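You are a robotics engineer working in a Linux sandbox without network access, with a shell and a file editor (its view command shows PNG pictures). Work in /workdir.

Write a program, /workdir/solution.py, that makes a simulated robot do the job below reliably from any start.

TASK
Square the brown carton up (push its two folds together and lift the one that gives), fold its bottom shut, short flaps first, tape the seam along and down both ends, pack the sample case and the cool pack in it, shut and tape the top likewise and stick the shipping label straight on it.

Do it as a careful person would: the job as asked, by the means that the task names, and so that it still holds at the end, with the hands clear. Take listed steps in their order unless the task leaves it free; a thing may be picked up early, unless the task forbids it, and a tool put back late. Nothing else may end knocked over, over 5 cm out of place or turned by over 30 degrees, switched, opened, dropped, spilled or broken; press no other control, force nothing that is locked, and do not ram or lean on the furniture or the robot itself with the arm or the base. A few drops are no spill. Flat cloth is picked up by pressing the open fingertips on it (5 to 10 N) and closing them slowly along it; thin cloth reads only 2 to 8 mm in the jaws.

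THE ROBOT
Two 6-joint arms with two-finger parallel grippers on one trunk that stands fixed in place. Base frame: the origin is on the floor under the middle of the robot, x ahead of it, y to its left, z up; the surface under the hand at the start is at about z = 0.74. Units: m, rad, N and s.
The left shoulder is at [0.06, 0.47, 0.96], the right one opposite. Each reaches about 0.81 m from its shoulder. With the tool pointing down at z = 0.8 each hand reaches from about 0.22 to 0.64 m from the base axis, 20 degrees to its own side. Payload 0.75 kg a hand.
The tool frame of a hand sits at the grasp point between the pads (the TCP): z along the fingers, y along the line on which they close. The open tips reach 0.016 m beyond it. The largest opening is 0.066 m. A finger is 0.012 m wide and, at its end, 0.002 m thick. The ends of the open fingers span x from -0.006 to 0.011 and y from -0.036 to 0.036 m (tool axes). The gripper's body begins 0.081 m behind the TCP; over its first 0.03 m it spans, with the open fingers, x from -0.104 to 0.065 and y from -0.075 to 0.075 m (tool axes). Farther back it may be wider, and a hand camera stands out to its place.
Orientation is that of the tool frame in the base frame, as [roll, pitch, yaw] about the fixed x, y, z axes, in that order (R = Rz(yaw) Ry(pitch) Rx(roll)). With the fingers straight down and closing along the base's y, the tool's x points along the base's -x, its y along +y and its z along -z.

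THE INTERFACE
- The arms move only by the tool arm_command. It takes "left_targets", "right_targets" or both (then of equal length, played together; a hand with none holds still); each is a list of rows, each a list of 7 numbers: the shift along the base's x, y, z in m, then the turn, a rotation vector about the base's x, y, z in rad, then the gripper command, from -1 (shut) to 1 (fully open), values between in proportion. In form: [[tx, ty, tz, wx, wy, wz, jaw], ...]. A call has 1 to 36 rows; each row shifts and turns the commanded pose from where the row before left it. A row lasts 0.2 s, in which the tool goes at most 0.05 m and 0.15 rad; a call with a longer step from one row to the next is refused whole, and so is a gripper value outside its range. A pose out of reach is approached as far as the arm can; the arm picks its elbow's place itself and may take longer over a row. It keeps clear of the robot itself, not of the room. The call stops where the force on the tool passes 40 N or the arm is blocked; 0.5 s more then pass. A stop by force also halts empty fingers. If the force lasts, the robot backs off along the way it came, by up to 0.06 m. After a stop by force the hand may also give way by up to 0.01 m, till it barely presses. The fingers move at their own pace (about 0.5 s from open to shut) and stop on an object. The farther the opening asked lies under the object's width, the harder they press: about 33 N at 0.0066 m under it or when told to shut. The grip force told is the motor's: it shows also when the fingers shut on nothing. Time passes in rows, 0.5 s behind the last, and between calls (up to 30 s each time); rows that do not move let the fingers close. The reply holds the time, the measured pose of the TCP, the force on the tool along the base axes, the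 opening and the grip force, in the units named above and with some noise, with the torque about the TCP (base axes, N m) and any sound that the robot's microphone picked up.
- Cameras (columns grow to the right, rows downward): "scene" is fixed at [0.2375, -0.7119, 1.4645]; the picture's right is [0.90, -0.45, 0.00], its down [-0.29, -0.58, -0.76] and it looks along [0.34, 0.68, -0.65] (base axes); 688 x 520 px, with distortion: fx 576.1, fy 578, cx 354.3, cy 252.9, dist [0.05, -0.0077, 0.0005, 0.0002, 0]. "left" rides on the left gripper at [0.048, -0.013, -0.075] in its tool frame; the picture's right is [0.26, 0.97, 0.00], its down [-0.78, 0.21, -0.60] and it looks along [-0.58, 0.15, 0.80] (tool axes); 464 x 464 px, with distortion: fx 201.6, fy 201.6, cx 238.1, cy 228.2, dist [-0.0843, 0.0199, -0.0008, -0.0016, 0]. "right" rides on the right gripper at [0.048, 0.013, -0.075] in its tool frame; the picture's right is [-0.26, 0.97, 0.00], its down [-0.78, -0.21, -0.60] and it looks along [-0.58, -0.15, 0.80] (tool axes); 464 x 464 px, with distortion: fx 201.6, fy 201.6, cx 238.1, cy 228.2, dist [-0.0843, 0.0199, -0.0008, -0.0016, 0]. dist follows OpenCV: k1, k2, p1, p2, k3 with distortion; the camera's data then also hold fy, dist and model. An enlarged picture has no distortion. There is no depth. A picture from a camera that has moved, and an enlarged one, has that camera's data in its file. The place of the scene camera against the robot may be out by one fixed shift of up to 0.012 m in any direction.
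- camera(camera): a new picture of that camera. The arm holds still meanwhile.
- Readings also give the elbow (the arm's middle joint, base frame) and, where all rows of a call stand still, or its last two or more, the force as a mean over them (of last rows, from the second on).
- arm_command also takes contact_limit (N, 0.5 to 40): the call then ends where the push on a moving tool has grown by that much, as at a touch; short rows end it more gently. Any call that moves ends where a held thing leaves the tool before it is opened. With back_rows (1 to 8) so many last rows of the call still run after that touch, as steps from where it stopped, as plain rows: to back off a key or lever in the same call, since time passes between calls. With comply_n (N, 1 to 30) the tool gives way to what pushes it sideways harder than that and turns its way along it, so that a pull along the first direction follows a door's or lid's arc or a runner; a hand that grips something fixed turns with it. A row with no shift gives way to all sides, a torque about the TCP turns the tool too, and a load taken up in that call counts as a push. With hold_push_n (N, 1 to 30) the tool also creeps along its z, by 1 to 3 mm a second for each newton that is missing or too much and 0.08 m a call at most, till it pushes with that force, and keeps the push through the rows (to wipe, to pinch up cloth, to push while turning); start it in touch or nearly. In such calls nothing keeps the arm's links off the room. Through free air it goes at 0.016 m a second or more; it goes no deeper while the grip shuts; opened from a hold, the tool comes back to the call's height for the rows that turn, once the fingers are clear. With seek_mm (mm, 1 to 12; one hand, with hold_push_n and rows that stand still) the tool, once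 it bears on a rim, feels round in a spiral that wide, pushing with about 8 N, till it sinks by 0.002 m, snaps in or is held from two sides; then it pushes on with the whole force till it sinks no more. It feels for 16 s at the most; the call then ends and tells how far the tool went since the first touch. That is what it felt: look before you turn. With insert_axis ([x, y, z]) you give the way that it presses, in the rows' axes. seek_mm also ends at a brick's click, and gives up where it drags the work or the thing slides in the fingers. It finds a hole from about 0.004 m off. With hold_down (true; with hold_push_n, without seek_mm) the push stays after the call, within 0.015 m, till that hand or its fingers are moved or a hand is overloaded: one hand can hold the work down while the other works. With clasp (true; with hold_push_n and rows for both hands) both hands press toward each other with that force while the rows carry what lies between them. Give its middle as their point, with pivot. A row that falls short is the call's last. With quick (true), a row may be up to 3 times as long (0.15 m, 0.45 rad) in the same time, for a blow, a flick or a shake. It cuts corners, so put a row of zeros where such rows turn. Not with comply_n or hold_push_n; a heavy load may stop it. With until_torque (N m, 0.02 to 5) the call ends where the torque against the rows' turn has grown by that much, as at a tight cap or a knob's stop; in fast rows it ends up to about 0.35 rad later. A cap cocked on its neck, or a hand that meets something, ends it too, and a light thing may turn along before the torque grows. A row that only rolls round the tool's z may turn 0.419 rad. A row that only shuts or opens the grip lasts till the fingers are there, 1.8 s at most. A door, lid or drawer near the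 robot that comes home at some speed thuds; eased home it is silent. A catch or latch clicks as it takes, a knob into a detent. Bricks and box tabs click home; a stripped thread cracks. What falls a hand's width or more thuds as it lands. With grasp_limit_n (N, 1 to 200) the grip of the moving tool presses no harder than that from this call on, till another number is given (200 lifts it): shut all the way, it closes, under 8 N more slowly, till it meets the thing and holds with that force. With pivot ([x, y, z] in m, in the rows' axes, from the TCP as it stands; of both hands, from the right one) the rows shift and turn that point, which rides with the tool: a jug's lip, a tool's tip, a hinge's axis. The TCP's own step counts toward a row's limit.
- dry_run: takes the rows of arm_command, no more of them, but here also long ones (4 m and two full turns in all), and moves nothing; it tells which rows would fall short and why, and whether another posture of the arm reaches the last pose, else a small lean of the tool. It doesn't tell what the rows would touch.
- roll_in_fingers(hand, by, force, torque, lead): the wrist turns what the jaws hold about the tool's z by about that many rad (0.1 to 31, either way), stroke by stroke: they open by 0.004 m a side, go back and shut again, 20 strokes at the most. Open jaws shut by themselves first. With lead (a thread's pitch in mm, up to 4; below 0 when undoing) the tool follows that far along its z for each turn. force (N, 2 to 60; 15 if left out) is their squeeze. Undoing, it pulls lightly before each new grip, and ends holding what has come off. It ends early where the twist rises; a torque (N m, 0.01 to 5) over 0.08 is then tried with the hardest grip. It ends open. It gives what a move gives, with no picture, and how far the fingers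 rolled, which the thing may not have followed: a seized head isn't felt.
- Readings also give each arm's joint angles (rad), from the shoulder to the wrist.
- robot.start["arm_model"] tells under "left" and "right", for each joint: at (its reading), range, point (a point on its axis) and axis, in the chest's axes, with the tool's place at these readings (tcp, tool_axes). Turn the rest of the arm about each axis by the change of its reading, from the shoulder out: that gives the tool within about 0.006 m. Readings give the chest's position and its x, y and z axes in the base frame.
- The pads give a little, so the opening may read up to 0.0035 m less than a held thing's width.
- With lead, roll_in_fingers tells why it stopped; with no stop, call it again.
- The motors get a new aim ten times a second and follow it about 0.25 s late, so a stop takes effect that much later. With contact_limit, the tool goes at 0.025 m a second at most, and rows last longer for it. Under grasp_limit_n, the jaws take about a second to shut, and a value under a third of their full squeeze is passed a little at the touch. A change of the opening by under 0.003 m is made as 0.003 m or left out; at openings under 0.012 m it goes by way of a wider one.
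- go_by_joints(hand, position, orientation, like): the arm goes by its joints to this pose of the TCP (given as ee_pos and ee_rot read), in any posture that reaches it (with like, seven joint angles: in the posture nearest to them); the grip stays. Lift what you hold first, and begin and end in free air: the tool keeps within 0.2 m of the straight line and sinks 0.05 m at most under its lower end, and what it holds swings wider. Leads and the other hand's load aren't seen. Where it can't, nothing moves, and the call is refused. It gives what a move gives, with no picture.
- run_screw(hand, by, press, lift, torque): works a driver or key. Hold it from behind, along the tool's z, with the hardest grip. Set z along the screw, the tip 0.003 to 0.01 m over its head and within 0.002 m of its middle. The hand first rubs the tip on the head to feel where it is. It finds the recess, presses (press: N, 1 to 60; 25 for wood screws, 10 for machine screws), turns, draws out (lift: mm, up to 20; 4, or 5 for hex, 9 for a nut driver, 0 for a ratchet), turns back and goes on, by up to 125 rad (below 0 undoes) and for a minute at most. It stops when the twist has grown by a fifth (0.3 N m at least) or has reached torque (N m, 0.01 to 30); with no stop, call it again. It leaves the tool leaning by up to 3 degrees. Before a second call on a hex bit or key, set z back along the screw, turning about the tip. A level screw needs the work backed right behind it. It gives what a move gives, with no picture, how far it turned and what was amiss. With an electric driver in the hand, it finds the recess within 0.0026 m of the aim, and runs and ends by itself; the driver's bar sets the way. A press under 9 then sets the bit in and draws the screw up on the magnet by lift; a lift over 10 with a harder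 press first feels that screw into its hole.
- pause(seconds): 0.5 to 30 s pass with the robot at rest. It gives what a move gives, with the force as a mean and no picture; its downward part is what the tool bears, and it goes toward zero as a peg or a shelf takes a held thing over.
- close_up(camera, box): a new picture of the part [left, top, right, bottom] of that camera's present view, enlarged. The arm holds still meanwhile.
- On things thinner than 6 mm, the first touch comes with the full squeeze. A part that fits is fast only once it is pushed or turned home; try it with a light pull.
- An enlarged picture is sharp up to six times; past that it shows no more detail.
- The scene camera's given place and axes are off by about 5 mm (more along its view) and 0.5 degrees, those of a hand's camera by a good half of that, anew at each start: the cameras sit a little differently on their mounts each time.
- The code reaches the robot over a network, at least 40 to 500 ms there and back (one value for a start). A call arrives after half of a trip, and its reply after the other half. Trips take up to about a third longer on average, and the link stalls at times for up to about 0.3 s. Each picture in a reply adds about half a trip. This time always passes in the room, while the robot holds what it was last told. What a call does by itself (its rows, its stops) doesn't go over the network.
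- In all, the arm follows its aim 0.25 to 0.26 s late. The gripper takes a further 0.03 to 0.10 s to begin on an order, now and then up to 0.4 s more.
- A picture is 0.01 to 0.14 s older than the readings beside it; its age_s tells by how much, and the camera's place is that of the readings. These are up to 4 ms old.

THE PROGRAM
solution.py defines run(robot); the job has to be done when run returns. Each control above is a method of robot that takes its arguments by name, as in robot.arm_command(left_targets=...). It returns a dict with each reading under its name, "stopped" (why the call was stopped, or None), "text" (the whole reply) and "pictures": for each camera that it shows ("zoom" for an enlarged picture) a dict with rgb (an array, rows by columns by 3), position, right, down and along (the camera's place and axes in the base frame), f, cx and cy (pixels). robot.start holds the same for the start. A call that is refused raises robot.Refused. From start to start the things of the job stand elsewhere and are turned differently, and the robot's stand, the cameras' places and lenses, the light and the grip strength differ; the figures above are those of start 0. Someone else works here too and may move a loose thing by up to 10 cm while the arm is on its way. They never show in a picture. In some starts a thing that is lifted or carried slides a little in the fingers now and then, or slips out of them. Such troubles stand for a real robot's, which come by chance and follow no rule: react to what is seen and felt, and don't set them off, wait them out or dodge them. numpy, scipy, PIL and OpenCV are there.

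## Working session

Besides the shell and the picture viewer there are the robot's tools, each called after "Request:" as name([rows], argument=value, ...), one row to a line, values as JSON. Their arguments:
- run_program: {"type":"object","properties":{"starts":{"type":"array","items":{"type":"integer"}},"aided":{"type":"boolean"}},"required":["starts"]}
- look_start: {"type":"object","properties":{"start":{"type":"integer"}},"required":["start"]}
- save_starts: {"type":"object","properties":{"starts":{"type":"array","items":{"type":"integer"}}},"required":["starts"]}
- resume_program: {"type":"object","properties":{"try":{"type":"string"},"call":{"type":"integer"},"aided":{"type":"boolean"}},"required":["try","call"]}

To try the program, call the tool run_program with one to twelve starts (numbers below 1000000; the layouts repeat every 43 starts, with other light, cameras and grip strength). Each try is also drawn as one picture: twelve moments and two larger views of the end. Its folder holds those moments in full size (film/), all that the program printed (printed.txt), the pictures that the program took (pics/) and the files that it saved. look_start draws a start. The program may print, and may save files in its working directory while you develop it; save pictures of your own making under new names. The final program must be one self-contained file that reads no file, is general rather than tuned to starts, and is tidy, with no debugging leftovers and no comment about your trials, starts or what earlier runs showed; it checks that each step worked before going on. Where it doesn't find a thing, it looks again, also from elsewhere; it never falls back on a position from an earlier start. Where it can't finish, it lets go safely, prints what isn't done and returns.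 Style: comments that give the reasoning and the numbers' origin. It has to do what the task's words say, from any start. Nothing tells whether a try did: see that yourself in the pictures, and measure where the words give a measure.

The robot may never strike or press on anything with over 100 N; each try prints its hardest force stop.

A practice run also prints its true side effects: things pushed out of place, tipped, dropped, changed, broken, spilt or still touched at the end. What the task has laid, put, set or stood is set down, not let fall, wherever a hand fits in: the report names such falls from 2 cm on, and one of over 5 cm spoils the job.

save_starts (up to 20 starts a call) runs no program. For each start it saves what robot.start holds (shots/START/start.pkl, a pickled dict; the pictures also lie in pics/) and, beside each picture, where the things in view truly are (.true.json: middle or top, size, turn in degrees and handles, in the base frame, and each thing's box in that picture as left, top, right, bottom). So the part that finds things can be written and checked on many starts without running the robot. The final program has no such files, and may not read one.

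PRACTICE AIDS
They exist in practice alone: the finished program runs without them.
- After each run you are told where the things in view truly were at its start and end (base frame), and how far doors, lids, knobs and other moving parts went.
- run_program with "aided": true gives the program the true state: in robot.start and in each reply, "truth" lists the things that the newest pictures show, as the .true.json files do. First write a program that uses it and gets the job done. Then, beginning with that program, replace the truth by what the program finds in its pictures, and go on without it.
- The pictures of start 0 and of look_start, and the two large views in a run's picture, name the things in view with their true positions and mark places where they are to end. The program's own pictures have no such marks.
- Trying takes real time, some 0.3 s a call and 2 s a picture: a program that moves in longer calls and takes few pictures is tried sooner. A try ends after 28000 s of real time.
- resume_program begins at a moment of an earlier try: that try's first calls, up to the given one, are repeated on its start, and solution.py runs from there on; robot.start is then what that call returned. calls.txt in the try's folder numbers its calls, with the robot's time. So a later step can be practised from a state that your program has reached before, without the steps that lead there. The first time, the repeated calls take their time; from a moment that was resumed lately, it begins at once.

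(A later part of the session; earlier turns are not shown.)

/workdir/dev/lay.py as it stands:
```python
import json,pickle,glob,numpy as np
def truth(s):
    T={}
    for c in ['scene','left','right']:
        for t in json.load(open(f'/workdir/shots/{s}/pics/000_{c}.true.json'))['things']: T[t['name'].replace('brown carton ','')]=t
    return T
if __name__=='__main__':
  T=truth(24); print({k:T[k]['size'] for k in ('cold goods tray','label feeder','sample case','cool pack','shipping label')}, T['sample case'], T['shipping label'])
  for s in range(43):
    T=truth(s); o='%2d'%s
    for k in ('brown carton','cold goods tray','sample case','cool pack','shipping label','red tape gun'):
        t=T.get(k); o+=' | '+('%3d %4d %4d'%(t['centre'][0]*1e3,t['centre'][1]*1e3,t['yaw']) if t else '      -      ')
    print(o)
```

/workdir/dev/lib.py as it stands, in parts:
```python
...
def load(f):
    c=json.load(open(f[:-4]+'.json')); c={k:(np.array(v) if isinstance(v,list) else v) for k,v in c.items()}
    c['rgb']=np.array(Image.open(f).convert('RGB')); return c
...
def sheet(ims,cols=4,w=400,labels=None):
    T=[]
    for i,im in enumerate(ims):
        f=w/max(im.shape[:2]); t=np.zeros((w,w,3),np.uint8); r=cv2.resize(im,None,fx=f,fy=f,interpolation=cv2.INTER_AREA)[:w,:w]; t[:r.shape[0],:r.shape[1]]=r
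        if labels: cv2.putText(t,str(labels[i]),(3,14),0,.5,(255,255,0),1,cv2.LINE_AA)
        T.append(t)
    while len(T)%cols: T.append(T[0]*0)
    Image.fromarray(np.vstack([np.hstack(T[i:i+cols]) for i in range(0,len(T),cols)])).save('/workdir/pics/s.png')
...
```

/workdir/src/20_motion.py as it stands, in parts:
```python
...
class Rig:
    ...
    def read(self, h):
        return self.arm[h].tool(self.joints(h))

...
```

View /workdir/pics/s.png

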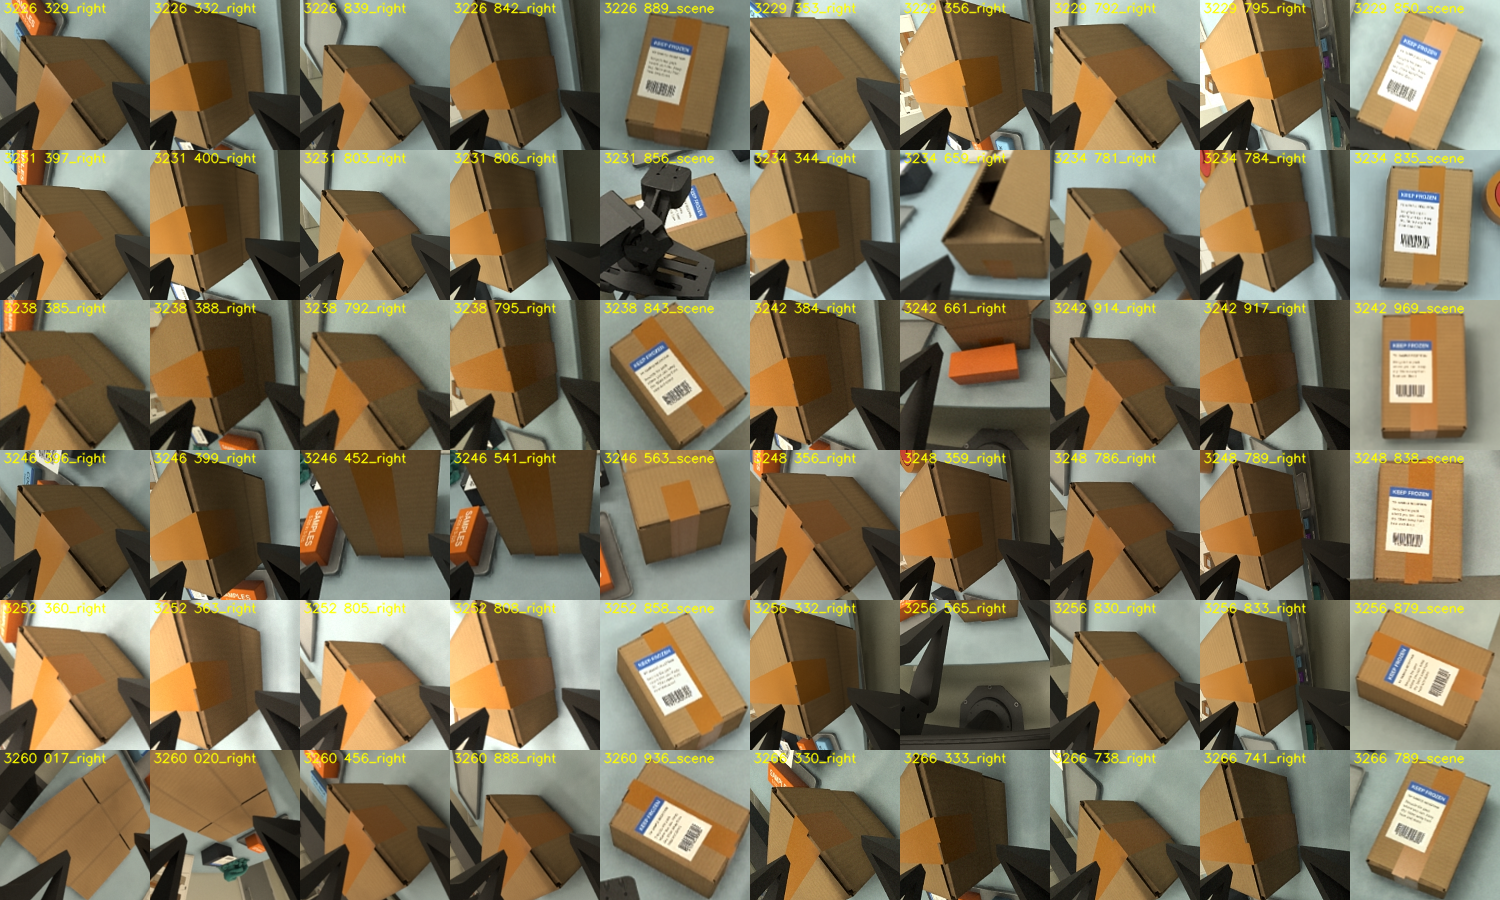

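```bash
cd /workdir; cat src/20_motion.py; cat runs/123_start3246/printed.txt
```

```text
# ---------------------------------------------------------------- the arms

# Link lengths as robot.start['arm_model'] gives them; with all joints at zero the arm points straight up.
UPPER, ELBOW_OFFSET, FOREARM, HAND = 0.3, 0.0595, 0.3, 0.1998
# The elbow is kept from stretching, as the joints' friction then reads as a force that stops the arm.
Q_LOW = V(-3.05, -1.81, 0.8, -3.05, -1.83, -3.05)
Q_HIGH = V(3.05, 1.22, 3.10, 3.05, 2.19, 3.05)
# How far each joint trails its aim, measured as command less reading: by friction (rad), by the arm's own
# weight (rad per m of lever) and under a load (rad per N m). The shoulder's friction grows with what it bears.
FRICTION = V(0.002, 0.001, 0.0085, 0.0045, 0.0045, 0.0035)
LOAD_FRICTION = V(0, 0.72, 0, 0, 0, 0)
SAG = V(0, 0.036, 0.029, 0.08, 0.06, 0)
GIVE = V(0.015, 0.0042, 0.0042, 0.025, 0.008, 0.08)
TIP = 0.016
SHUT, OPEN = -1.0, 1.0


def tip_at(p, R, jaw=SHUT, push=ZERO):
    """The tool pose that has the fingertips at p."""
    return Pose(p - TIP * R[:, 2], R, jaw, push)


def leading_corner(R, normal):
    """The corner of the fingertips that meets a surface first. They reach 9 mm toward the camera."""
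    return min((x * R[:, 0] for x in (-0.0012, 0.0088)), key=lambda corner: corner @ normal)


def touching(p, normal, R, jaw=SHUT, push=ZERO):
    """The tool pose that has the fingertips over p, their leading corner on a surface through p."""
    return tip_at(p - normal * (leading_corner(R, normal) @ normal), R, jaw, push)


def flipped(q):
    """The other posture of the wrist that gives the same pose."""
    return wrap(q * V(1, 1, 1, 1, -1, 1) + V(0, 0, 0, np.pi, 0, np.pi))


class Arm:
    """Kinematics of one arm, and what it was last told."""

    def __init__(self, name):
        self.name = name
        self.side = 1 if name == 'left' else -1
        self.shoulder = V(0.06, 0.47 * self.side, 0.96)
        self.sign = V(-self.side, 1, 1, -self.side, 1, -self.side)
        self.goal = self.command = self.q = None
        self.drag = np.zeros(6)        # the way each joint last turned, -1 to 1
        self.load = (0.0, ZERO)        # weight held, and where in tool axes
        self.held = None               # the thing held, and the tool's pose in its axes
        self.point = TIP * Z           # what the hand pushes with, in tool axes
        self.fault = np.zeros(15)      # what the readings miss: joint offsets, a shift of the arm, a nudge of the tool

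    def tool(self, q, fault=None):
        """Where the tool truly is at these joint readings."""
        fault = self.fault if fault is None else fault
        return (self.chain(q + fault[:6])[0] @ nudged(fault[9:])).but(shift=fault[6:9])

    def chain(self, q):
        """The tool's pose as it is read, with a point and the axis of each joint."""
        a = q * self.sign
        R0 = rz(a[0])
        R2 = R0 @ ry(a[1] + a[2])
        R3 = R2 @ rz(a[3])
        R = R3 @ ry(a[4]) @ rz(a[5])
        elbow = self.shoulder + R0 @ ry(a[1]) @ V(ELBOW_OFFSET, 0, UPPER)
        wrist = elbow + FOREARM * R2[:, 2]
        points = V(self.shoulder, self.shoulder, elbow, wrist, wrist, wrist)
        axes = V(Z, R0[:, 1], R0[:, 1], R2[:, 2], R3[:, 1], R[:, 2]) * self.sign[:, None]
        return Pose(wrist + HAND * R[:, 2], R), points, axes

    def solve(self, pose, near=None):
        """Joint readings for a true pose: those nearest to near, else with the wrist bent forward."""
        pose, offsets = pose.but(shift=-self.fault[6:9]) @ nudged(self.fault[9:]).inv(), self.fault[:6]
        return self.unchain(pose, None if near is None else near + offsets) - offsets

    def unchain(self, pose, near):
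        d = pose.p - HAND * pose.R[:, 2] - self.shoulder
        upper, offset = np.hypot(UPPER, ELBOW_OFFSET), np.arctan2(ELBOW_OFFSET, UPPER)
        bend = np.arccos(np.clip((d @ d - upper ** 2 - FOREARM ** 2) / (2 * upper * FOREARM), -1, 1))
        lean = np.arctan2(np.hypot(d[0], d[1]), d[2]) - np.arctan2(FOREARM * np.sin(bend), upper + FOREARM * np.cos(bend))
        waist = np.arctan2(d[1], d[0])
        M = (rz(waist) @ ry(lean + bend)).T @ pose.R
        q = self.sign * V(waist, lean - offset, bend + offset, np.arctan2(M[1, 2], M[0, 2]),
                          np.arccos(np.clip(M[2, 2], -1, 1)), np.arctan2(M[2, 1], -M[2, 0]))
        if near is None:
            return q
        both = [near + wrap(c - near) for c in (q, flipped(q))]
        return min(both, key=lambda c: norm(c - near))

    def follow(self, poses, q=None):
        """Joint angles along a path, and the least margin (rad) to a joint's end and to the straight wrist,
        where the forearm would have to spin."""
        qs = []
        for pose in poses:
            q = self.solve(pose, q)
            qs.append(q)
        qs = np.array(qs)
        return qs, min((qs - Q_LOW).min(), (Q_HIGH - qs).min(), np.abs(qs[:, 4]).min() - 0.15)

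    def bend(self, q, push):
        """How far the soft joints give way under the arm's weight, its load and a push."""
        pose, points, axes = self.chain(q)

        def torque(at, force):
            return (np.cross(at - points, force) * axes).sum(1)

        weight, where = self.load
        return (SAG * torque(points[4] + 0.08 * pose.R[:, 2], Z)
                + GIVE * (torque(pose @ self.point, push) + torque(pose @ where, weight * Z)))

    def stiffness(self):
        """Force per shift at the point that the hand pushes with."""
        _, points, axes = self.chain(self.q)
        J = np.cross(axes, self.goal @ self.point - points).T
        return np.linalg.inv(J * GIVE @ J.T)

    def aim(self, q, drag, push):
        """The pose to command so that the joints come to rest at q while the hand pushes as asked."""
        bend = self.bend(q, push)
        return self.chain(q + bend + (FRICTION + LOAD_FRICTION * np.abs(bend)) * drag)[0]


class Rig:
    """Moves the hands through true, absolute poses."""

    def __init__(self, robot):
        self.robot, self.reply = robot, robot.start
        self.arm = {h: Arm(h) for h in HANDS}
        for h, arm in self.arm.items():
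            arm.q = self.joints(h)
            arm.command = arm.goal = self.raw(h).but(jaw=OPEN)

    def call(self, name, **args):
        try:
            reply = getattr(self.robot, name)(**args)
        except self.robot.Refused as refusal:
            raise Trouble('%s was refused: %s' % (name, refusal)) from None
        if 'left_ee_pos' in reply:
            self.reply = reply
        return reply

    def raw(self, h):
        return Pose(self.reply[h + '_ee_pos'], Rotation.from_euler('xyz', self.reply[h + '_ee_rot']).as_matrix())

    def read(self, h):
        return self.arm[h].tool(self.joints(h))

    def joints(self, h):
        return np.delete(self.reply[h + '_joint angles'], 2)

    def twist(self, h):
        return V(*self.reply[h + '_wrist_torque']) @ self.raw(h).R[:, 2]

    def width(self, h):
        return self.reply[h + '_grip_width']

    def heard(self, sound):
        return bool(re.search('heard:.*' + sound, self.reply['text']))

    def goal(self, h):
        return self.arm[h].goal

    def move(self, ways, step=0.03, turn=0.11, **options):
        """Each hand goes through its list of poses, the hands in step with each other."""
        ways = {h: [w] if isinstance(w, Pose) else list(w) for h, w in ways.items()}
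        paths = {h: [self.goal(h)] for h in ways}
        for i in range(max(map(len, ways.values()))):
            legs = {}
            for h, way in ways.items():
                a, b = paths[h][-1], way[min(i, len(way) - 1)]
                legs[h] = a, b if b.jaw is not None else b.but(jaw=a.jaw)
            rows = max(max(norm(b.p - a.p) / step, norm(rotvec(b.R @ a.R.T)) / turn, norm(b.push - a.push) / 3)
                       for a, b in legs.values())
            rows = max(1, int(np.ceil(rows - 1e-6)))
            for h, (a, b) in legs.items():
                paths[h] += [a.toward(b, k / rows) for k in range(1, rows + 1)]
        plans = {h: self.plan(self.arm[h], path[1:]) for h, path in paths.items()}
        done, count = 0, len(next(iter(paths.values()))) - 1
        while done < count:
            reply = self.call('arm_command', **options,
                              **{h + '_targets': [s[0] for s in plan[done + 1:done + 37]] for h, plan in plans.items()})
            why = reply['stopped'] or ' '.join(line for line in reply['text'].split('\n') if 'out of reach' in line)
            row = re.search(r'row (\d+)', why)
            done = min(count, done + (int(row[1]) if row else 36))
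            for h, plan in plans.items():
                arm = self.arm[h]
                _, arm.command, arm.goal, arm.q, arm.drag = plan[done]
            if 'measured one' in why:
                # Both commands have been reset to where the hands were, and the arms have sagged from there.
                for arm in self.arm.values():
                    arm.drag = -np.sign(arm.bend(arm.q, ZERO))
                self.trim(*HANDS)
            elif reply['stopped']:
                self.trim(*plans)
            # Card that slides off a fingertip counts as a held thing lost, too.
            if 'left the tool' in why and not any(self.arm[h].held for h in ways):
                return self.move({h: path[done:] for h, path in paths.items()}, step, turn, **options)
            # A row that falls short ends the call, but a near miss does no harm.
            shortfalls = re.findall(r'short by ([\d.]+) m and ([\d.]+) rad', why)
            if reply['stopped'] or any(float(m) > 0.012 or float(a) > 0.1 for m, a in shortfalls):
                raise Trouble(why)

    @staticmethod
    def plan(arm, path):
        q, drag, command = arm.q, arm.drag, arm.command
        plan = [(None, command, arm.goal, q, drag)]
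        for pose in path:
            before, q = q, arm.solve(pose, q)
            drag = np.clip(drag + (q - before) / 0.004, -1, 1)
            aim = arm.aim(q, drag, pose.push)
            shift, turn = aim.p - command.p, rotvec(aim.R @ command.R.T)
            shift *= min(1, 0.0499 / (norm(shift) + 1e-9))
            turn *= min(1, 0.1499 / (norm(turn) + 1e-9))
            command = Pose(command.p + shift, rot(turn) @ command.R)
            plan.append(([*map(float, shift), *map(float, turn), float(pose.jaw)], command, pose, q, drag))
        return plan

    def trim(self, *hands):
        """Take the hand as being just where it was meant to be. Rows are relative, so the moves that follow
        make up for whatever it was off by."""
        for h in hands:
            arm = self.arm[h]
            arm.goal = self.read(h).but(jaw=arm.goal.jaw, push=ZERO)
            arm.q = arm.solve(arm.goal, self.joints(h))
            arm.command = arm.aim(arm.q, arm.drag, ZERO)

    def settle(self, targets, within=0.0015, **options):
        """Move through free air, and correct what the readings show to be left over."""
        self.move(targets, **options)
        ends = {h: w if isinstance(w, Pose) else w[-1] for h, w in targets.items()}
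        for _ in range(2):
            off = {h: end for h, end in ends.items() if norm(self.read(h).p - end.p) > within}
            if not off:
                break
            self.trim(*off)
            self.move(off)

    def bear(self, ways, most, jam=0.022, check=lambda: None):
        """Follow paths against a load that is not well known: after each leg the hands push harder or less hard,
        by what they lag, up to most newtons on top of what was planned. Gives up where a hand lags as if jammed."""
        extra = {h: ZERO for h in ways}
        for legs in zip(*ways.values()):
            self.move({h: leg.but(push=leg.push + extra[h]) for h, leg in zip(ways, legs)}, step=0.008)
            check()
            for h, leg in zip(ways, legs):
                arm = self.arm[h]
                lag = leg @ arm.point - self.read(h) @ arm.point
                if norm(lag) > jam:
                    raise Trouble('the %s hand is held up' % h)
                extra[h] = extra[h] + 0.6 * arm.stiffness() @ lag
                extra[h] *= min(1, most / (norm(extra[h]) + 1e-9))

    def ease(self, h, pose):
        """Go where the way should be free, in legs so short that running into something presses only lightly."""
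        start = self.goal(h)
        self.bear({h: dense([start, pose], int(norm(pose.p - start.p) / 0.012) + 1)[1:]}, 0, jam=0.008)
        self.settle({h: pose})

    def feel(self, poses):
        """Come down on what lies within a centimetre of where each pose expects it, and tell how much higher it lies.
        The force is too uncertain to show a light touch, but the fingertips no longer follow."""
        heights, sinking = {h: np.inf for h in poses}, list(poses)
        for z in np.arange(0.006, -0.015, -0.0025):
            self.move({h: poses[h].but(shift=z * Z) for h in sinking}, step=0.004)
            before, heights = heights, {h: (self.read(h) @ (TIP * Z) - poses[h] @ (TIP * Z))[2] for h in poses}
            sinking = [h for h in sinking if before[h] - heights[h] > 0.0005 or heights[h] < z + 0.001]
            if not sinking:
                return heights
        raise Trouble('the %s hand does not come down on anything' % sinking[0])

    def swing(self, h, qs, jaw):
        """Go through free air by a close series of joint angles. Rows cannot take the wrist through its straight
        position, so the robot's own joint move is used for that stretch."""
        arm, way = self.arm[h], []
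        for q in qs:
            if abs(q[4]) < 0.2 and q is not qs[-1]:
                continue
            if q[4] * (way[-1] if way else arm.q)[4] > 0:
                way.append(q)
                continue
            if way:
                self.move({h: [arm.tool(w).but(jaw=jaw) for w in way]}, step=0.048, turn=0.145)
            raw, way = arm.chain(q)[0], []
            self.call('go_by_joints', hand=h, position=raw.p.tolist(), like=np.insert(q, 2, 0).tolist(),
                      orientation=Rotation.from_matrix(raw.R).as_euler('xyz').tolist())
            arm.q, arm.command, arm.goal, arm.drag = q, raw, arm.tool(q).but(jaw=arm.goal.jaw), np.zeros(6)
        self.move({h: [arm.tool(w).but(jaw=jaw) for w in way or [arm.q]]}, step=0.048, turn=0.145)

    def grip(self, h, jaw, most=200):
        """A row that only moves the fingers lasts until they are there."""
        self.move({h: self.goal(h).but(jaw=jaw)}, grasp_limit_n=most)

    def pause(self, seconds):
        self.call('pause', seconds=seconds)


Could not square the carton up: a fingertip has slid over its fold.
Could not stand it upright: stopped in row 4 (left hand): the force on the tool passed its limit at 40 N (the readings are from after the stop); the commanded pose is now the measured one.
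Could not stand it upright: stopped in row 3 (left hand): the force on the tool passed its limit at 40 N (the readings are from after the stop); the commanded pose is now the measured one.
Could not stand it upright: stopped in row 4 (left hand): the force on the tool passed its limit at 40 N (the readings are from after the stop); the commanded pose is now the measured one.
Could not stand it upright: stopped in row 4 (left hand): the force on the tool passed its limit at 40 N (the readings are from after the stop); the commanded pose is now the measured one.
Could not stand it upright: stopped in row 2 (left hand): the force on the tool passed its limit at 40 N (the readings are from after the stop); the commanded pose is now the measured one.
Not done: stand it upright; open its top wide; pack the cool pack; pack the sample case; fold the top shut; tape the top; put the tape gun back; see that the top's tape goes down both ends; stick the label on; take the hands away.
```

```bash
cd /workdir; cat dev/pp.py; grep -n -i "stop\|force" runs/123_start3246/calls.txt | head -20; sed -n 425,470p runs/123_start3246/calls.txt | cut -c1-220; ls runs/123_start3246/pics | grep png | tail -40
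```

```text
"""pp.py RUN cols width n n n : sheet of the pictures taken by these calls (or the next one after)"""
exec(open('/workdir/dev/lib.py').read())
r=sys.argv[1]; N=[(m,k['camera']) for m,name,k,_ in hist(r) if name in('camera','close_up')]; ns=[]
for a in sys.argv[4:]:
    ns.append(next(m for m,c in N if m>=int(a.rstrip('slr')) and (a[-1].isdigit() or c[0]==a[-1])))
sheet([np.array(Image.open(pic_file(r,n)).convert('RGB')) for n in ns],int(sys.argv[2]),int(sys.argv[3]),ns)
425 650.1 s camera
426 650.3 s camera
427 650.4 s camera
428 651.7 s arm_command
429 652.5 s arm_command
430 653.3 s arm_command
431 653.3 s camera
432 653.5 s camera
433 653.6 s camera
434 655.3 s arm_command
435 657.2 s arm_command
436 659.0 s arm_command
437 665.0 s arm_command
438 669.7 s arm_command
439 671.0 s go_by_joints
440 674.4 s arm_command
441 674.4 s camera
442 674.5 s camera
443 674.6 s camera
444 681.3 s arm_command
445 681.3 s camera
446 688.0 s arm_command
447 693.2 s arm_command
448 693.2 s camera
449 698.2 s arm_command
450 705.3 s arm_command
451 706.6 s go_by_joints
452 710.4 s arm_command
453 716.6 s arm_command
454 716.6 s camera
455 716.8 s camera
456 716.9 s camera
457 718.4 s arm_command
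458 719.2 s arm_command
459 720.0 s arm_command
460 720.1 s camera
461 720.2 s camera
462 720.3 s camera
463 722.3 s arm_command
464 724.3 s arm_command
465 726.0 s arm_command
466 732.1 s arm_command
467 736.5 s arm_command
468 737.8 s go_by_joints
469 741.2 s arm_command
470 741.3 s camera
466_left.png
467_right.png
475_scene.png
476_left.png
477_right.png
479_left.png
482_right.png
489_scene.png
490_left.png
491_right.png
495_scene.png
496_left.png
497_right.png
505_scene.png
506_left.png
507_right.png
509_left.png
512_right.png
518_scene.png
519_left.png
520_right.png
524_scene.png
525_left.png
526_right.png
534_scene.png
535_left.png
536_right.png
538_left.png
541_right.png
547_scene.png
548_left.png
549_right.png
553_scene.png
554_left.png
555_right.png
563_scene.png
564_left.png
565_right.png
567_left.png
570_right.png
```

```bash
cd /workdir; for s in 3234 3242 3256 3260; do echo $s; ls runs/123_start$s/pics | grep 'right.png' | tr '\n' ' '; echo; done; cat mk.sh rs.sh; cat dev/cur.py
```

```text
3234
000_right.png 006_right.png 017_right.png 020_right.png 022_right.png 029_right.png 035_right.png 059_right.png 065_right.png 071_right.png 106_right.png 116_right.png 122_right.png 137_right.png 142_right.png 164_right.png 169_right.png 190_right.png 195_right.png 211_right.png 214_right.png 219_right.png 232_right.png 248_right.png 257_right.png 270_right.png 293_right.png 304_right.png 323_right.png 326_right.png 332_right.png 336_right.png 341_right.png 344_right.png 353_right.png 358_right.png 373_right.png 378_right.png 383_right.png 391_right.png 395_right.png 414_right.png 419_right.png 428_right.png 433_right.png 470_right.png 472_right.png 477_right.png 487_right.png 495_right.png 499_right.png 529_right.png 531_right.png 534_right.png 544_right.png 551_right.png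 555_right.png 573_right.png 578_right.png 598_right.png 614_right.png 630_right.png 635_right.png 638_right.png 654_right.png 659_right.png 663_right.png 665_right.png 670_right.png 681_right.png 693_right.png 700_right.png 713_right.png 735_right.png 746_right.png 763_right.png 766_right.png 772_right.png 776_right.png 781_right.png 784_right.png 788_right.png 804_right.png 808_right.png 825_right.png 834_right.png 837_right.png 
3242
000_right.png 006_right.png 017_right.png 020_right.png 022_right.png 029_right.png 033_right.png 050_right.png 055_right.png 061_right.png 080_right.png 085_right.png 090_right.png 108_right.png 114_right.png 120_right.png 154_right.png 164_right.png 170_right.png 184_right.png 189_right.png 211_right.png 216_right.png 236_right.png 241_right.png 256_right.png 259_right.png 262_right.png 273_right.png 288_right.png 299_right.png 311_right.png 332_right.png 344_right.png 363_right.png 366_right.png 372_right.png 376_right.png 381_right.png 384_right.png 393_right.png 399_right.png 409_right.png 416_right.png 421_right.png 431_right.png 435_right.png 456_right.png 461_right.png 470_right.png 475_right.png 510_right.png 512_right.png 515_right.png 527_right.png 534_right.png 538_right.png 569_right.png 571_right.png 574_right.png 590_right.png 595_right.png 599_right.png 603_right.png 608_right.png 619_right.png 633_right.png 635_right.png 640_right.png 656_right.png 661_right.png 665_right.png 667_right.png 688_right.png 691_right.png 693_right.png 696_right.png 706_right.png 713_right.png 717_right.png 737_right.png 742_right.png 762_right.png 778_right.png 793_right.png 796_right.png 799_right.png 811_right.png 824_right.png 835_right.png 847_right.png 868_right.png 879_right.png 896_right.png 899_right.png 905_right.png 909_right.png 914_right.png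 917_right.png 921_right.png 936_right.png 941_right.png 959_right.png 968_right.png 971_right.png 
3256
000_right.png 006_right.png 018_right.png 021_right.png 023_right.png 029_right.png 035_right.png 053_right.png 059_right.png 064_right.png 097_right.png 105_right.png 111_right.png 125_right.png 130_right.png 152_right.png 157_right.png 176_right.png 181_right.png 198_right.png 201_right.png 204_right.png 217_right.png 232_right.png 243_right.png 257_right.png 279_right.png 291_right.png 312_right.png 315_right.png 320_right.png 324_right.png 329_right.png 332_right.png 339_right.png 345_right.png 355_right.png 364_right.png 370_right.png 382_right.png 386_right.png 403_right.png 408_right.png 417_right.png 422_right.png 426_right.png 446_right.png 475_right.png 477_right.png 482_right.png 494_right.png 503_right.png 507_right.png 529_right.png 534_right.png 538_right.png 560_right.png 565_right.png 569_right.png 598_right.png 600_right.png 603_right.png 615_right.png 624_right.png 628_right.png 648_right.png 653_right.png 673_right.png 689_right.png 705_right.png 708_right.png 713_right.png 726_right.png 741_right.png 749_right.png 761_right.png 781_right.png 794_right.png 812_right.png 815_right.png 821_right.png 825_right.png 830_right.png 833_right.png 837_right.png 851_right.png 854_right.png 869_right.png 878_right.png 881_right.png 
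3260
000_right.png 006_right.png 017_right.png 020_right.png 022_right.png 029_right.png 035_right.png 056_right.png 060_right.png 064_right.png 080_right.png 086_right.png 091_right.png 125_right.png 135_right.png 141_right.png 156_right.png 161_right.png 183_right.png 188_right.png 206_right.png 211_right.png 228_right.png 231_right.png 236_right.png 248_right.png 264_right.png 275_right.png 291_right.png 312_right.png 323_right.png 345_right.png 353_right.png 358_right.png 362_right.png 364_right.png 378_right.png 381_right.png 399_right.png 403_right.png 432_right.png 435_right.png 450_right.png 456_right.png 459_right.png 468_right.png 474_right.png 488_right.png 497_right.png 503_right.png 515_right.png 519_right.png 539_right.png 544_right.png 553_right.png 558_right.png 591_right.png 593_right.png 596_right.png 600_right.png 604_right.png 615_right.png 624_right.png 628_right.png 656_right.png 658_right.png 661_right.png 672_right.png 679_right.png 683_right.png 703_right.png 708_right.png 728_right.png 742_right.png 758_right.png 761_right.png 766_right.png 778_right.png 792_right.png 802_right.png 817_right.png 839_right.png 852_right.png 872_right.png 875_right.png 879_right.png 883_right.png 888_right.png 891_right.png 895_right.png 909_right.png 912_right.png 927_right.png 935_right.png 938_right.png 
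#!/bin/bash
cd /workdir; cat src/[1-8]*.py dev/debug.py "$@" > solution.py; python3 -m py_compile solution.py
#!/bin/bash
# rs.sh run step until [verbose steps]: build for a resume and print the call number
cd /workdir; R=$(basename runs/$1*); echo "RESUME=('$R',$2); UNTIL=$3; VERBOSE=($4,)" | sed 's/(,)/()/' > dev/cur.py; ./mk.sh dev/cur.py $5
grep -h "^== $2 " runs/$R/log.txt | tail -1; echo $R
UNTIL=5; VERBOSE=()
```

```bash
cd /workdir; cat > /tmp/s1.py <<'E'
exec(open('/workdir/dev/lib.py').read())
L=[('3234','341_right'),('3242','381_right'),('3256','329_right'),('3260','459_right'),('3260','891_right'),
   ('3246','475_scene'),('3246','476_left'),('3246','477_right'),('3246','505_scene'),('3246','506_left'),('3246','507_right'),('3246','563_scene')]
ims=[np.array(Image.open('/workdir/runs/123_start%s/pics/%s.png'%x).convert('RGB')) for x in L]
sheet(ims,4,380,['%s %s'%x for x in L])
E
python3 /tmp/s1.py; python3 - <<'E'
import json
for n in ('475_scene','476_left','477_right','506_left','507_right'):
    d=json.load(open('/workdir/runs/123_start3246/pics/%s.json'%n)); print(n,{k:d[k] for k in d if k in('position','along','right','down')})
E
cat dev/debug.py | head -80
```

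```text
475_scene {'position': [0.0761, -0.0634, 1.7055], 'right': [-0.2385, -0.9711, 0.0], 'down': [-0.9056, 0.2224, -0.3611], 'along': [0.3507, -0.0861, -0.9325]}
476_left {'position': [0.2636, 0.2108, 1.1028], 'right': [0.596, 0.8027, -0.0195], 'down': [0.5882, -0.42, 0.6911], 'along': [0.5466, -0.4234, -0.7225]}
477_right {'position': [0.265, -0.3984, 1.1028], 'right': [-0.6368, 0.7708, 0.0204], 'down': [0.5474, 0.4333, 0.7159], 'along': [0.543, 0.4671, -0.6979]}
506_left {'position': [0.261, 0.2079, 1.1], 'right': [0.5957, 0.8029, -0.0225], 'down': [0.5888, -0.4175, 0.692], 'along': [0.5463, -0.4255, -0.7215]}
507_right {'position': [0.2635, -0.3963, 1.1026], 'right': [-0.6301, 0.7764, 0.0106], 'down': [0.5483, 0.4353, 0.7141], 'along': [0.5498, 0.4558, -0.7]}

# ======== debug harness
import sys, pickle, time, types, os, io, traceback
np.set_printoptions(precision=3, suppress=True, linewidth=200)
_m=sys.modules.setdefault('sol',types.ModuleType('sol'))
def _register():
    for k,v in list(globals().items()):
        if isinstance(v,type) and k[0].isupper() and v.__module__==Pose.__module__ and k!='Rotation': setattr(_m,k,v)
    for v in list(vars(_m).values()):
        if isinstance(v,type): v.__module__='sol'
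def mm(v): return re.sub(r' +',' ',str(np.round(np.asarray(v)*1e3).astype(int))).replace('[ ','[')
def ints(v): return re.sub(r' +',' ',str(np.round(np.asarray(v)).astype(int))).replace('[ ','[')
NAMES={'carton':'brown carton','tape gun':'red tape gun'}
class DJob(Job):
    verbose=False; moved=None
    def __init__(s,robot):
        s.n=0; s.T={}; s.fresh={}; s.npic=0; s.hist=[]; s.note(robot.start); super().__init__(robot)
    def note(s,r):
        if r.get('truth') is not None and (r.get('truth') or not s.fresh):
            s.fresh={t['name'].replace('brown carton ',''):t for t in r['truth']}; s.T.update(s.fresh)
    def state(s): return {k:v for k,v in s.__dict__.items() if k not in('robot','hist','verbose')}|{'reply':{k:v for k,v in s.reply.items() if k!='pictures'}}
    def call(s,name,**k):
        r=super().call(name,**k); s.n+=1; s.note(r)
        s.hist.append((s.n,name,k,{a:b for a,b in r.items() if a not in('pictures','truth')}))
        if name in('camera','close_up'): s.npic+=1
        why=(r.get('stopped') or '')+' '.join(l for l in r['text'].split('\n') if 'out of reach' in l)
        if why and 'as was asked' not in why: print('  STOP',s.n,why[:160])
        for l in r['text'].split('\n'):
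            if 'heard' in l and 'rip' not in l: print('  [%d]'%s.n,l[:100])
        return r
    def move(s,ways,*a,**k):
        r=super().move(ways,*a,**k)
        if s.verbose and k.get('step')!=.048: s.show('mv',['right'] if 'right' in ways and s.arm['right'].held else list(ways))
        return r
    def errors(s,thing):
        t=s.T.get(NAMES.get(thing.name,thing.name))
        if not t: return ''
        if thing is s.carton:
            if thing.stance=='tube': return 'e%s %.1f'%(mm(thing.x[:2]-t['centre'][:2]),deg(wrap(thing.x[2]-rad(t['yaw']))))+' | '+s.flaps()
            try: l,r=[V(*s.T[k+' wall']['centre']) for k in HANDS]
            except KeyError: return ''
            return 'e%s %.1f'%(mm(thing.pose.p-(l+r)/2),deg(wrap(thing.x[2]-np.arctan2(*(r-l)[1::-1]),np.pi)))+' | '+s.flaps()
        return 'e%s %.1f'%(mm(thing.pose.p-t['centre']),deg(wrap(thing.x[2]-rad(t['yaw']+90*(thing is s.label)),np.pi)))
    def flaps(s):
        o=''
        for k,t in sorted(s.T.items()):
            if 'now' in t and abs(t['now'])>=1 and k not in ('right wall','left wall'): o+=''.join(w[0] for w in k.split()[:2])+':%d '%(t['now'] if k!='back wall' else 180-t['now'])
        return o
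    def measure(s,thing,views,*a,**k):
        t=s.T.get(NAMES.get(thing.name,thing.name))
        if t and thing.seen and thing is not s.carton and norm(thing.x[:2]-t['centre'][:2])>.03: s.moved!=thing.name and setattr(s,'moved',thing.name) is None and print('  MOVED',thing.name,mm(V(*t['centre'][:2])-thing.x[:2]))
        x0=thing.x.copy(); was=thing.seen
        FITS.clear(); t0=time.process_time(); ok=super().measure(thing,views,*a,**k); f=FITS[-1] if FITS else None
        x=thing.x
        if ok and was and norm(x[:2]-x0[:2])>.03: print('  JUMP',thing.name,mm(x[:2]-x0[:2]))
        print('  [%d] %s %s %s'%(s.n,'saw' if ok else 'MISSED',thing.name,''.join(w.eye.name[0] for w in views)),' '.join('%.2f/%d'%(f.share,f.met) for f in FITS),
              (mm(x[:2])+' %.0f '%deg(x[2])+(ints(deg(x[3:8]))+' ' if thing is s.carton else '')+s.errors(thing)) if ok else '')
        LOOKS.append(pickle.dumps(dict(n=s.n,ok=ok,thing=thing,fit=f,pictures=[(w.eye.name,w.n,w.q) for w in views],optics=s.optics,T=s.T)))
        return ok
    def view(s,name):
        w=super().view(name); w.n=s.n; return w
    def rate(s,h,way,skip=(),bend=None):
        r=super().rate(h,way,skip,bend); s.last_rate=getattr(s,'last_rate',[])[-30:]+[r[0]]; return r
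    def approach(s,thing,origin,cameras=CAMERAS,bend=None,**o):
        c=super().approach(thing,origin,cameras,bend,**o)
        print('  approach',{h[0]:(k,int(100*s.rate(h,[origin()@p for p in o[h][k]],[thing],bend)[0])) for h,k in c.items()}); return c
    def roller(s):
        a=s.arm['right']; T=s.read('right'); G=T@a.held[1].inv(); K=s.carton.rim
        o='est%s s%.0f'%(mm(K.inv()@(G@Gun.roller)),deg(np.arctan2(G.R[0,0],-G.R[2,0])))
        g=s.fresh.get('red tape gun')
        try:
            c=V(*g['centre']); d=unit(V(*g['handles'][0])-c); w=-T.R[:,2]; w=unit(w-d*(w@d)); e=np.cross(w,d); u=-.984*d+.178*e; v=-.178*d-.984*e
            l,r=[V(*s.T[k+' wall']['centre']) for k in HANDS]; Kt=Pose((l+r)/2+HEIGHT/2*Z,K.R)
            o+=' true%s s%.0f'%(mm(Kt.inv()@(c+Gun.roller[0]*u+Gun.roller[1]*v)),deg(np.arctan2(u[0],-u[2])))+' o%.0f/%.0f'%(deg(np.arcsin(u@K.R[:,1])),deg(np.arcsin(G.R[:,0]@K.R[:,1])))
        except (KeyError,TypeError): pass
        return o+' T%.2f w%.0f'%(s.twist('right'),1e3*s.width('right'))
    def measure_held(s,h,*a,**k):
        ok=super().measure_held(h,*a,**k); f=FITS[-1]; th,g=s.arm[h].held
        print('  [%d] held %.2f/%d d%s %s'%(s.n,f.share,f.met,mm(f.x[:3]),ints(deg(f.x[3:]))),s.roller() if th is s.gun else ''); return ok
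    def see_label(s,e,*a):
```

View /workdir/pics/s.png

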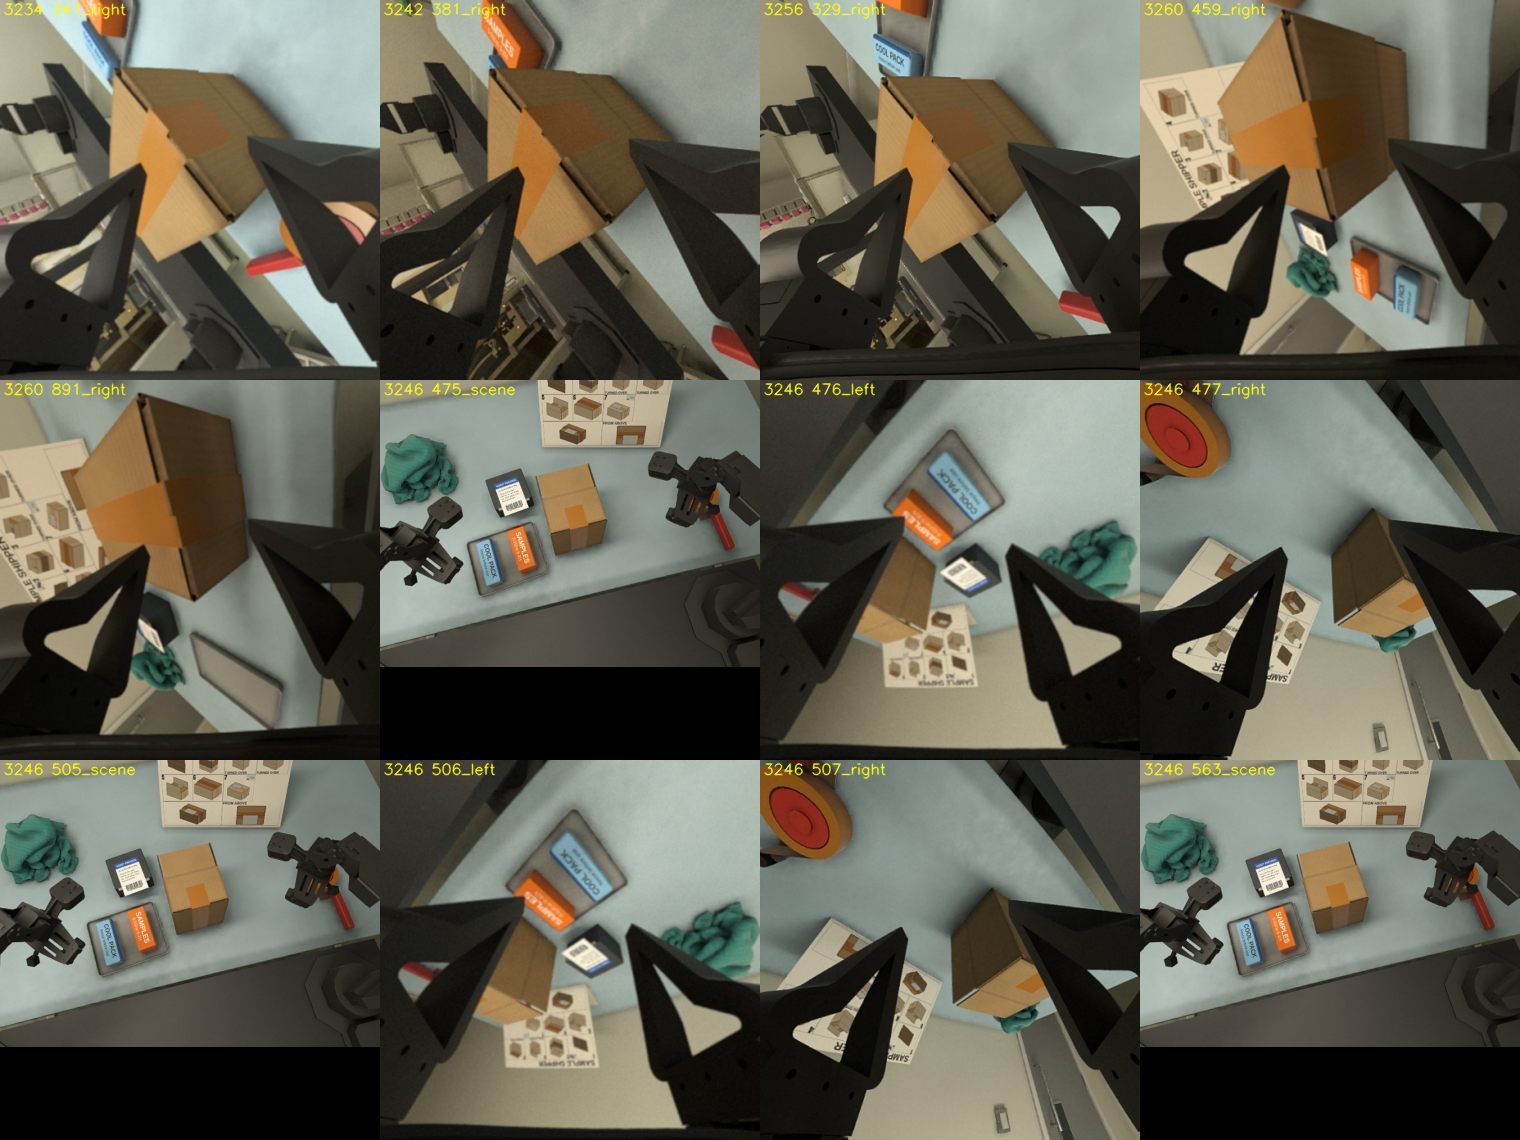

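```bash
cd /workdir; sed -n 80,200p dev/debug.py; echo "UNTIL=10; VERBOSE=(8,9)" > dev/cur.py; ./mk.sh dev/cur.py
```

```text
    def see_label(s,e,*a):
        r=super().see_label(e,*a); f=FITS[-1]; print('  [%d] LABEL %.2f/%d'%(s.n,f.share,f.met),mm(f.x[:3]),deg(f.x[3:]).round(1),'dyaw %.1f'%deg(r.yaw-e.yaw) if r else ''); return r
    def roll_on_wall(s,*a):
        n=len(s.hist); r=super().roll_on_wall(*a); print('  [%d] WALL %.1f tw%.0f sh%s rips%d b%s'%(s.n,r[0],r[1],mm(r[2]),sum('rip' in l for x in s.hist[n:] for l in x[3]['text'].split('\n') if 'heard' in l),mm(s.bias)),s.roller()); return r
    def find_wall(s,*a):
        r=super().find_wall(*a); print('  [%d] FOUND idle%.2f'%(s.n,r),s.roller()); return r
    def lacks_tape(s,wall):
        r=super().lacks_tape(wall); print('  [%d] END'%s.n,'NF'[wall],'BARE' if r else 'taped'); return r
    def recover(s):
        print('  RETRY',s.n,np.round(getattr(s,'last_rate',[])[-4:],2)); s.show(); s.pic(); v=s.verbose; s.verbose=False; super().recover(); s.verbose=v
    def pic(s,cam='scene'): return s.call('camera',camera=cam)['pictures'][cam]
    def zoom_at(s,p,half=0.2):
        c=SCENE[0]; d=np.asarray(p)-c['position']; z=d@c['along']
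        u=c['cx']+c['f']*(d@c['right'])/z; v=c['cy']+c['f']*(d@c['down'])/z; w=half*c['f']/z
        try: s.call('close_up',camera='scene',box=[int(b) for b in (max(0,u-w*1.33),max(0,v-w),min(688,u+w*1.33),min(520,v+w))])
        except s.robot.Refused: pass
    def show(s,tag='',hands=HANDS):
        o='  [%d] %s'%(s.n,tag)
        if hands==['right'] and s.arm['right'].held and s.arm['right'].held[0] is s.gun: return print(o,s.roller(),'rip'*s.heard('rip'))
        for h in hands:
            r=s.read(h); g=s.goal(h); o+=' |%s%s e%s F%s w%.0f'%(h[0],mm(r.p),mm(r.p-g.p),ints(s.reply[h+'_contact_force']),1e3*s.width(h))
        c=s.fresh.get('brown carton')
        print(o,('C%s y%d t%s '%(mm(c['centre']),c['yaw'],c['tilt'])+s.flaps()) if c else '')
FITS=[]; LOOKS=[]; SCENE=[]
_fit=Fit.__init__
def _init(self,*a,**k): _fit(self,*a,**k); FITS.append(self)
Fit.__init__=_init
RESUME=None; UNTIL=99; VERBOSE=(); SNAP=(6,8,9,12,13,15,18)
def before(b): pass
def midway(b,n,jaws):
    b.n=n; b.reply=b.robot.start; b.note(b.robot.start)
    for h,j in zip(HANDS,jaws): b.arm[h].goal=b.arm[h].goal.but(jaw=j)
    b.trim(*HANDS)
def extra(b): pass
def run(robot):
    cv2.setNumThreads(1); sys.stdout=open('log.txt','w',buffering=1); _register(); states={}; first=0
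    if RESUME:
        old=pickle.load(open(f'/workdir/runs/{RESUME[0]}/states.pkl','rb')); first=RESUME[1]
        states={k:v for k,v in old.items() if k=='scene' or k<first}; SCENE.append(old['scene'])
        b=DJob.__new__(DJob); b.__dict__.update(pickle.loads(old[first])); b.robot=robot; b.hist=[]; b.npic=0; b.fixtures=ROOM+b.fixtures[-1:]
    else:
        b=DJob(robot); SCENE.append({k:v for k,v in robot.start['pictures']['scene'].items() if k!='rgb'})
    states['scene']=SCENE[0]; t0=time.time()
    try:
        before(b)
        for i,(what,step) in enumerate(b.steps()):
            if i<first: continue
            states[i]=pickle.dumps(b.state()); print('== %d %s (call %d, t %.0f, real %.0f)'%(i,what,b.n,b.reply['t'],time.time()-t0))
            if i>=UNTIL: break
            b.verbose=i in VERBOSE
            if not b.attempt(what,step) and (step not in(b.return_gun,b.check_tape) or b.arm['right'].held): b.verbose=False; b.give_up(); raise Trouble('gave up')
            b.verbose=False
            if i in SNAP: b.zoom_at(b.carton.pose.p,.15)
        else:
            states[i+1]=pickle.dumps(b.state()); print('== %d ALL DONE (call %d, t %.0f, real %.0f)'%(i+1,b.n,b.reply['t'],time.time()-t0))
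        extra(b)
    except Trouble as e:
        print('TROUBLE',b.n,e,np.round(getattr(b,'last_rate',[])[-6:],2)); b.show(); b.pic(); b.pic('left'); b.pic('right')
    except Exception: print('CRASH',traceback.format_exc()[-900:])
    finally:
        pickle.dump(b.hist,open('hist.pkl','wb')); pickle.dump(states,open('states.pkl','wb')); pickle.dump(LOOKS,open('looks.pkl','wb'))
```

Request:
run_program(starts=[3246], aided=true)

```text
start 3246: the program ran to its end; ended at 942 s after 581 calls; force stops 5, the hardest at 47 N; side effects: none; picture: runs/124_start3246/film.png
truly, at the start (base frame, m): brown carton middle [0.369, -0.186, 0.742], turned -82.0 degrees; sample case middle [0.37, 0.034, 0.771], turned -173.0 degrees; brown carton inside top [0.324, -0.192, 0.816], turned -82.0 degrees; cool pack middle [0.358, 0.137, 0.761], turned -173.0 degrees; shipping label middle [0.536, 0.033, 0.815], turned -81.0 degrees; cold goods tray middle [0.364, 0.085, 0.748], turned -173.0 degrees; brown carton left bottom flap middle [0.281, -0.165, 0.748], turned to 0.0 degrees (shut 90.0, open 0.0); brown carton left wall middle [0.364, -0.154, 0.748], turned to 2.0 degrees (shut 90.0, open 0.0); label feeder middle [0.562, 0.037, 0.777], turned -81.0 degrees; brown carton front bottom flap middle [0.282, -0.198, 0.742], turned to 0.0 degrees (shut 90.0, open 0.0); brown carton left top flap middle [0.447, -0.142, 0.748], turned to 0.0 degrees (shut 90.0, open 0.0); brown carton back bottom flap middle [0.301, -0.341, 0.751], turned to 0.0 degrees (shut 90.0, open 0.0); brown carton front top flap middle [0.455, -0.174, 0.742], turned to 0.0 degrees (shut 90.0, open 0.0); brown carton back wall middle [0.388, -0.33, 0.751], turned to 178.0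 degrees (shut 90.0, open 0.0); brown carton back top flap middle [0.475, -0.318, 0.751], turned to 0.0 degrees (shut 90.0, open 0.0)
truly, at the end (base frame, m): brown carton middle [0.394, -0.206, 0.849], turned 92.0 degrees; sample case middle [0.37, 0.034, 0.771], turned -173.0 degrees; brown carton inside top [0.347, -0.133, 0.847], turned 92.0 degrees; cool pack middle [0.358, 0.137, 0.761], turned -173.0 degrees; shipping label middle [0.536, 0.033, 0.815], turned -81.0 degrees; brown carton right wall middle [0.391, -0.129, 0.955], turned to 88.8 degrees (shut 90.0, open 0.0); brown carton right bottom flap middle [0.346, -0.131, 0.919], turned to 92.5 degrees (shut 90.0, open 0.0); brown carton front bottom flap middle [0.342, -0.17, 0.848], turned to 90.4 degrees (shut 90.0, open 0.0); brown carton right top flap middle [0.475, -0.127, 0.955], turned to 0.0 degrees (shut 90.0, open 0.0); brown carton front top flap middle [0.481, -0.203, 0.849], turned to -0.2 degrees (shut 90.0, open 0.0); brown carton back wall middle [0.389, -0.057, 0.848], turned to 91.2 degrees (shut 90.0, open 0.0); cold goods tray middle [0.364, 0.085, 0.748], turned -173.0 degrees; brown carton back bottom flap middle [0.34, -0.096, 0.849], turned to 90.4 degrees (shut 90.0, open 0.0); brown carton back top flap middle [0.477, -0.055, 0.848], turned to 0.5 degrees (shut 90.0, open 0.0); red tape gun middle [0.38, -0.575, 0.769], turned -2.0 degrees; label feeder middle [0.562, 0.037, 0.777], turned -81.0 degrees
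truly, parts that move: brown carton left bottom flap turns from 90 (shut) to 0 (open) degrees: 0 at the start, 0 to 152.1 on the way, 91.5 at the end; brown carton left wall turns from 90 (shut) to 0 (open) degrees: 2 at the start, 2 to 135 on the way, 88.8 at the end; brown carton front bottom flap turns from 90 (shut) to 0 (open) degrees: 0 at the start, -2.2 to 90.5 on the way, 90.4 at the end; brown carton left top flap turns from 90 (shut) to 0 (open) degrees: 0 at the start, 0 to 1.3 on the way, 1.2 at the end; brown carton back bottom flap turns from 90 (shut) to 0 (open) degrees: 0 at the start, 0 to 90.5 on the way, 90.4 at the end; brown carton front top flap turns from 90 (shut) to 0 (open) degrees: 0 at the start, -0.7 to 1.8 on the way, -0.2 at the end; brown carton back wall turns from 90 (shut) to 0 (open) degrees: 178 at the start, 45 to 178 on the way, 91.2 at the end; brown carton back top flap turns from 90 (shut) to 0 (open) degrees: 0 at the start, 0 to 1.7 on the way, 0.5 at the end
```

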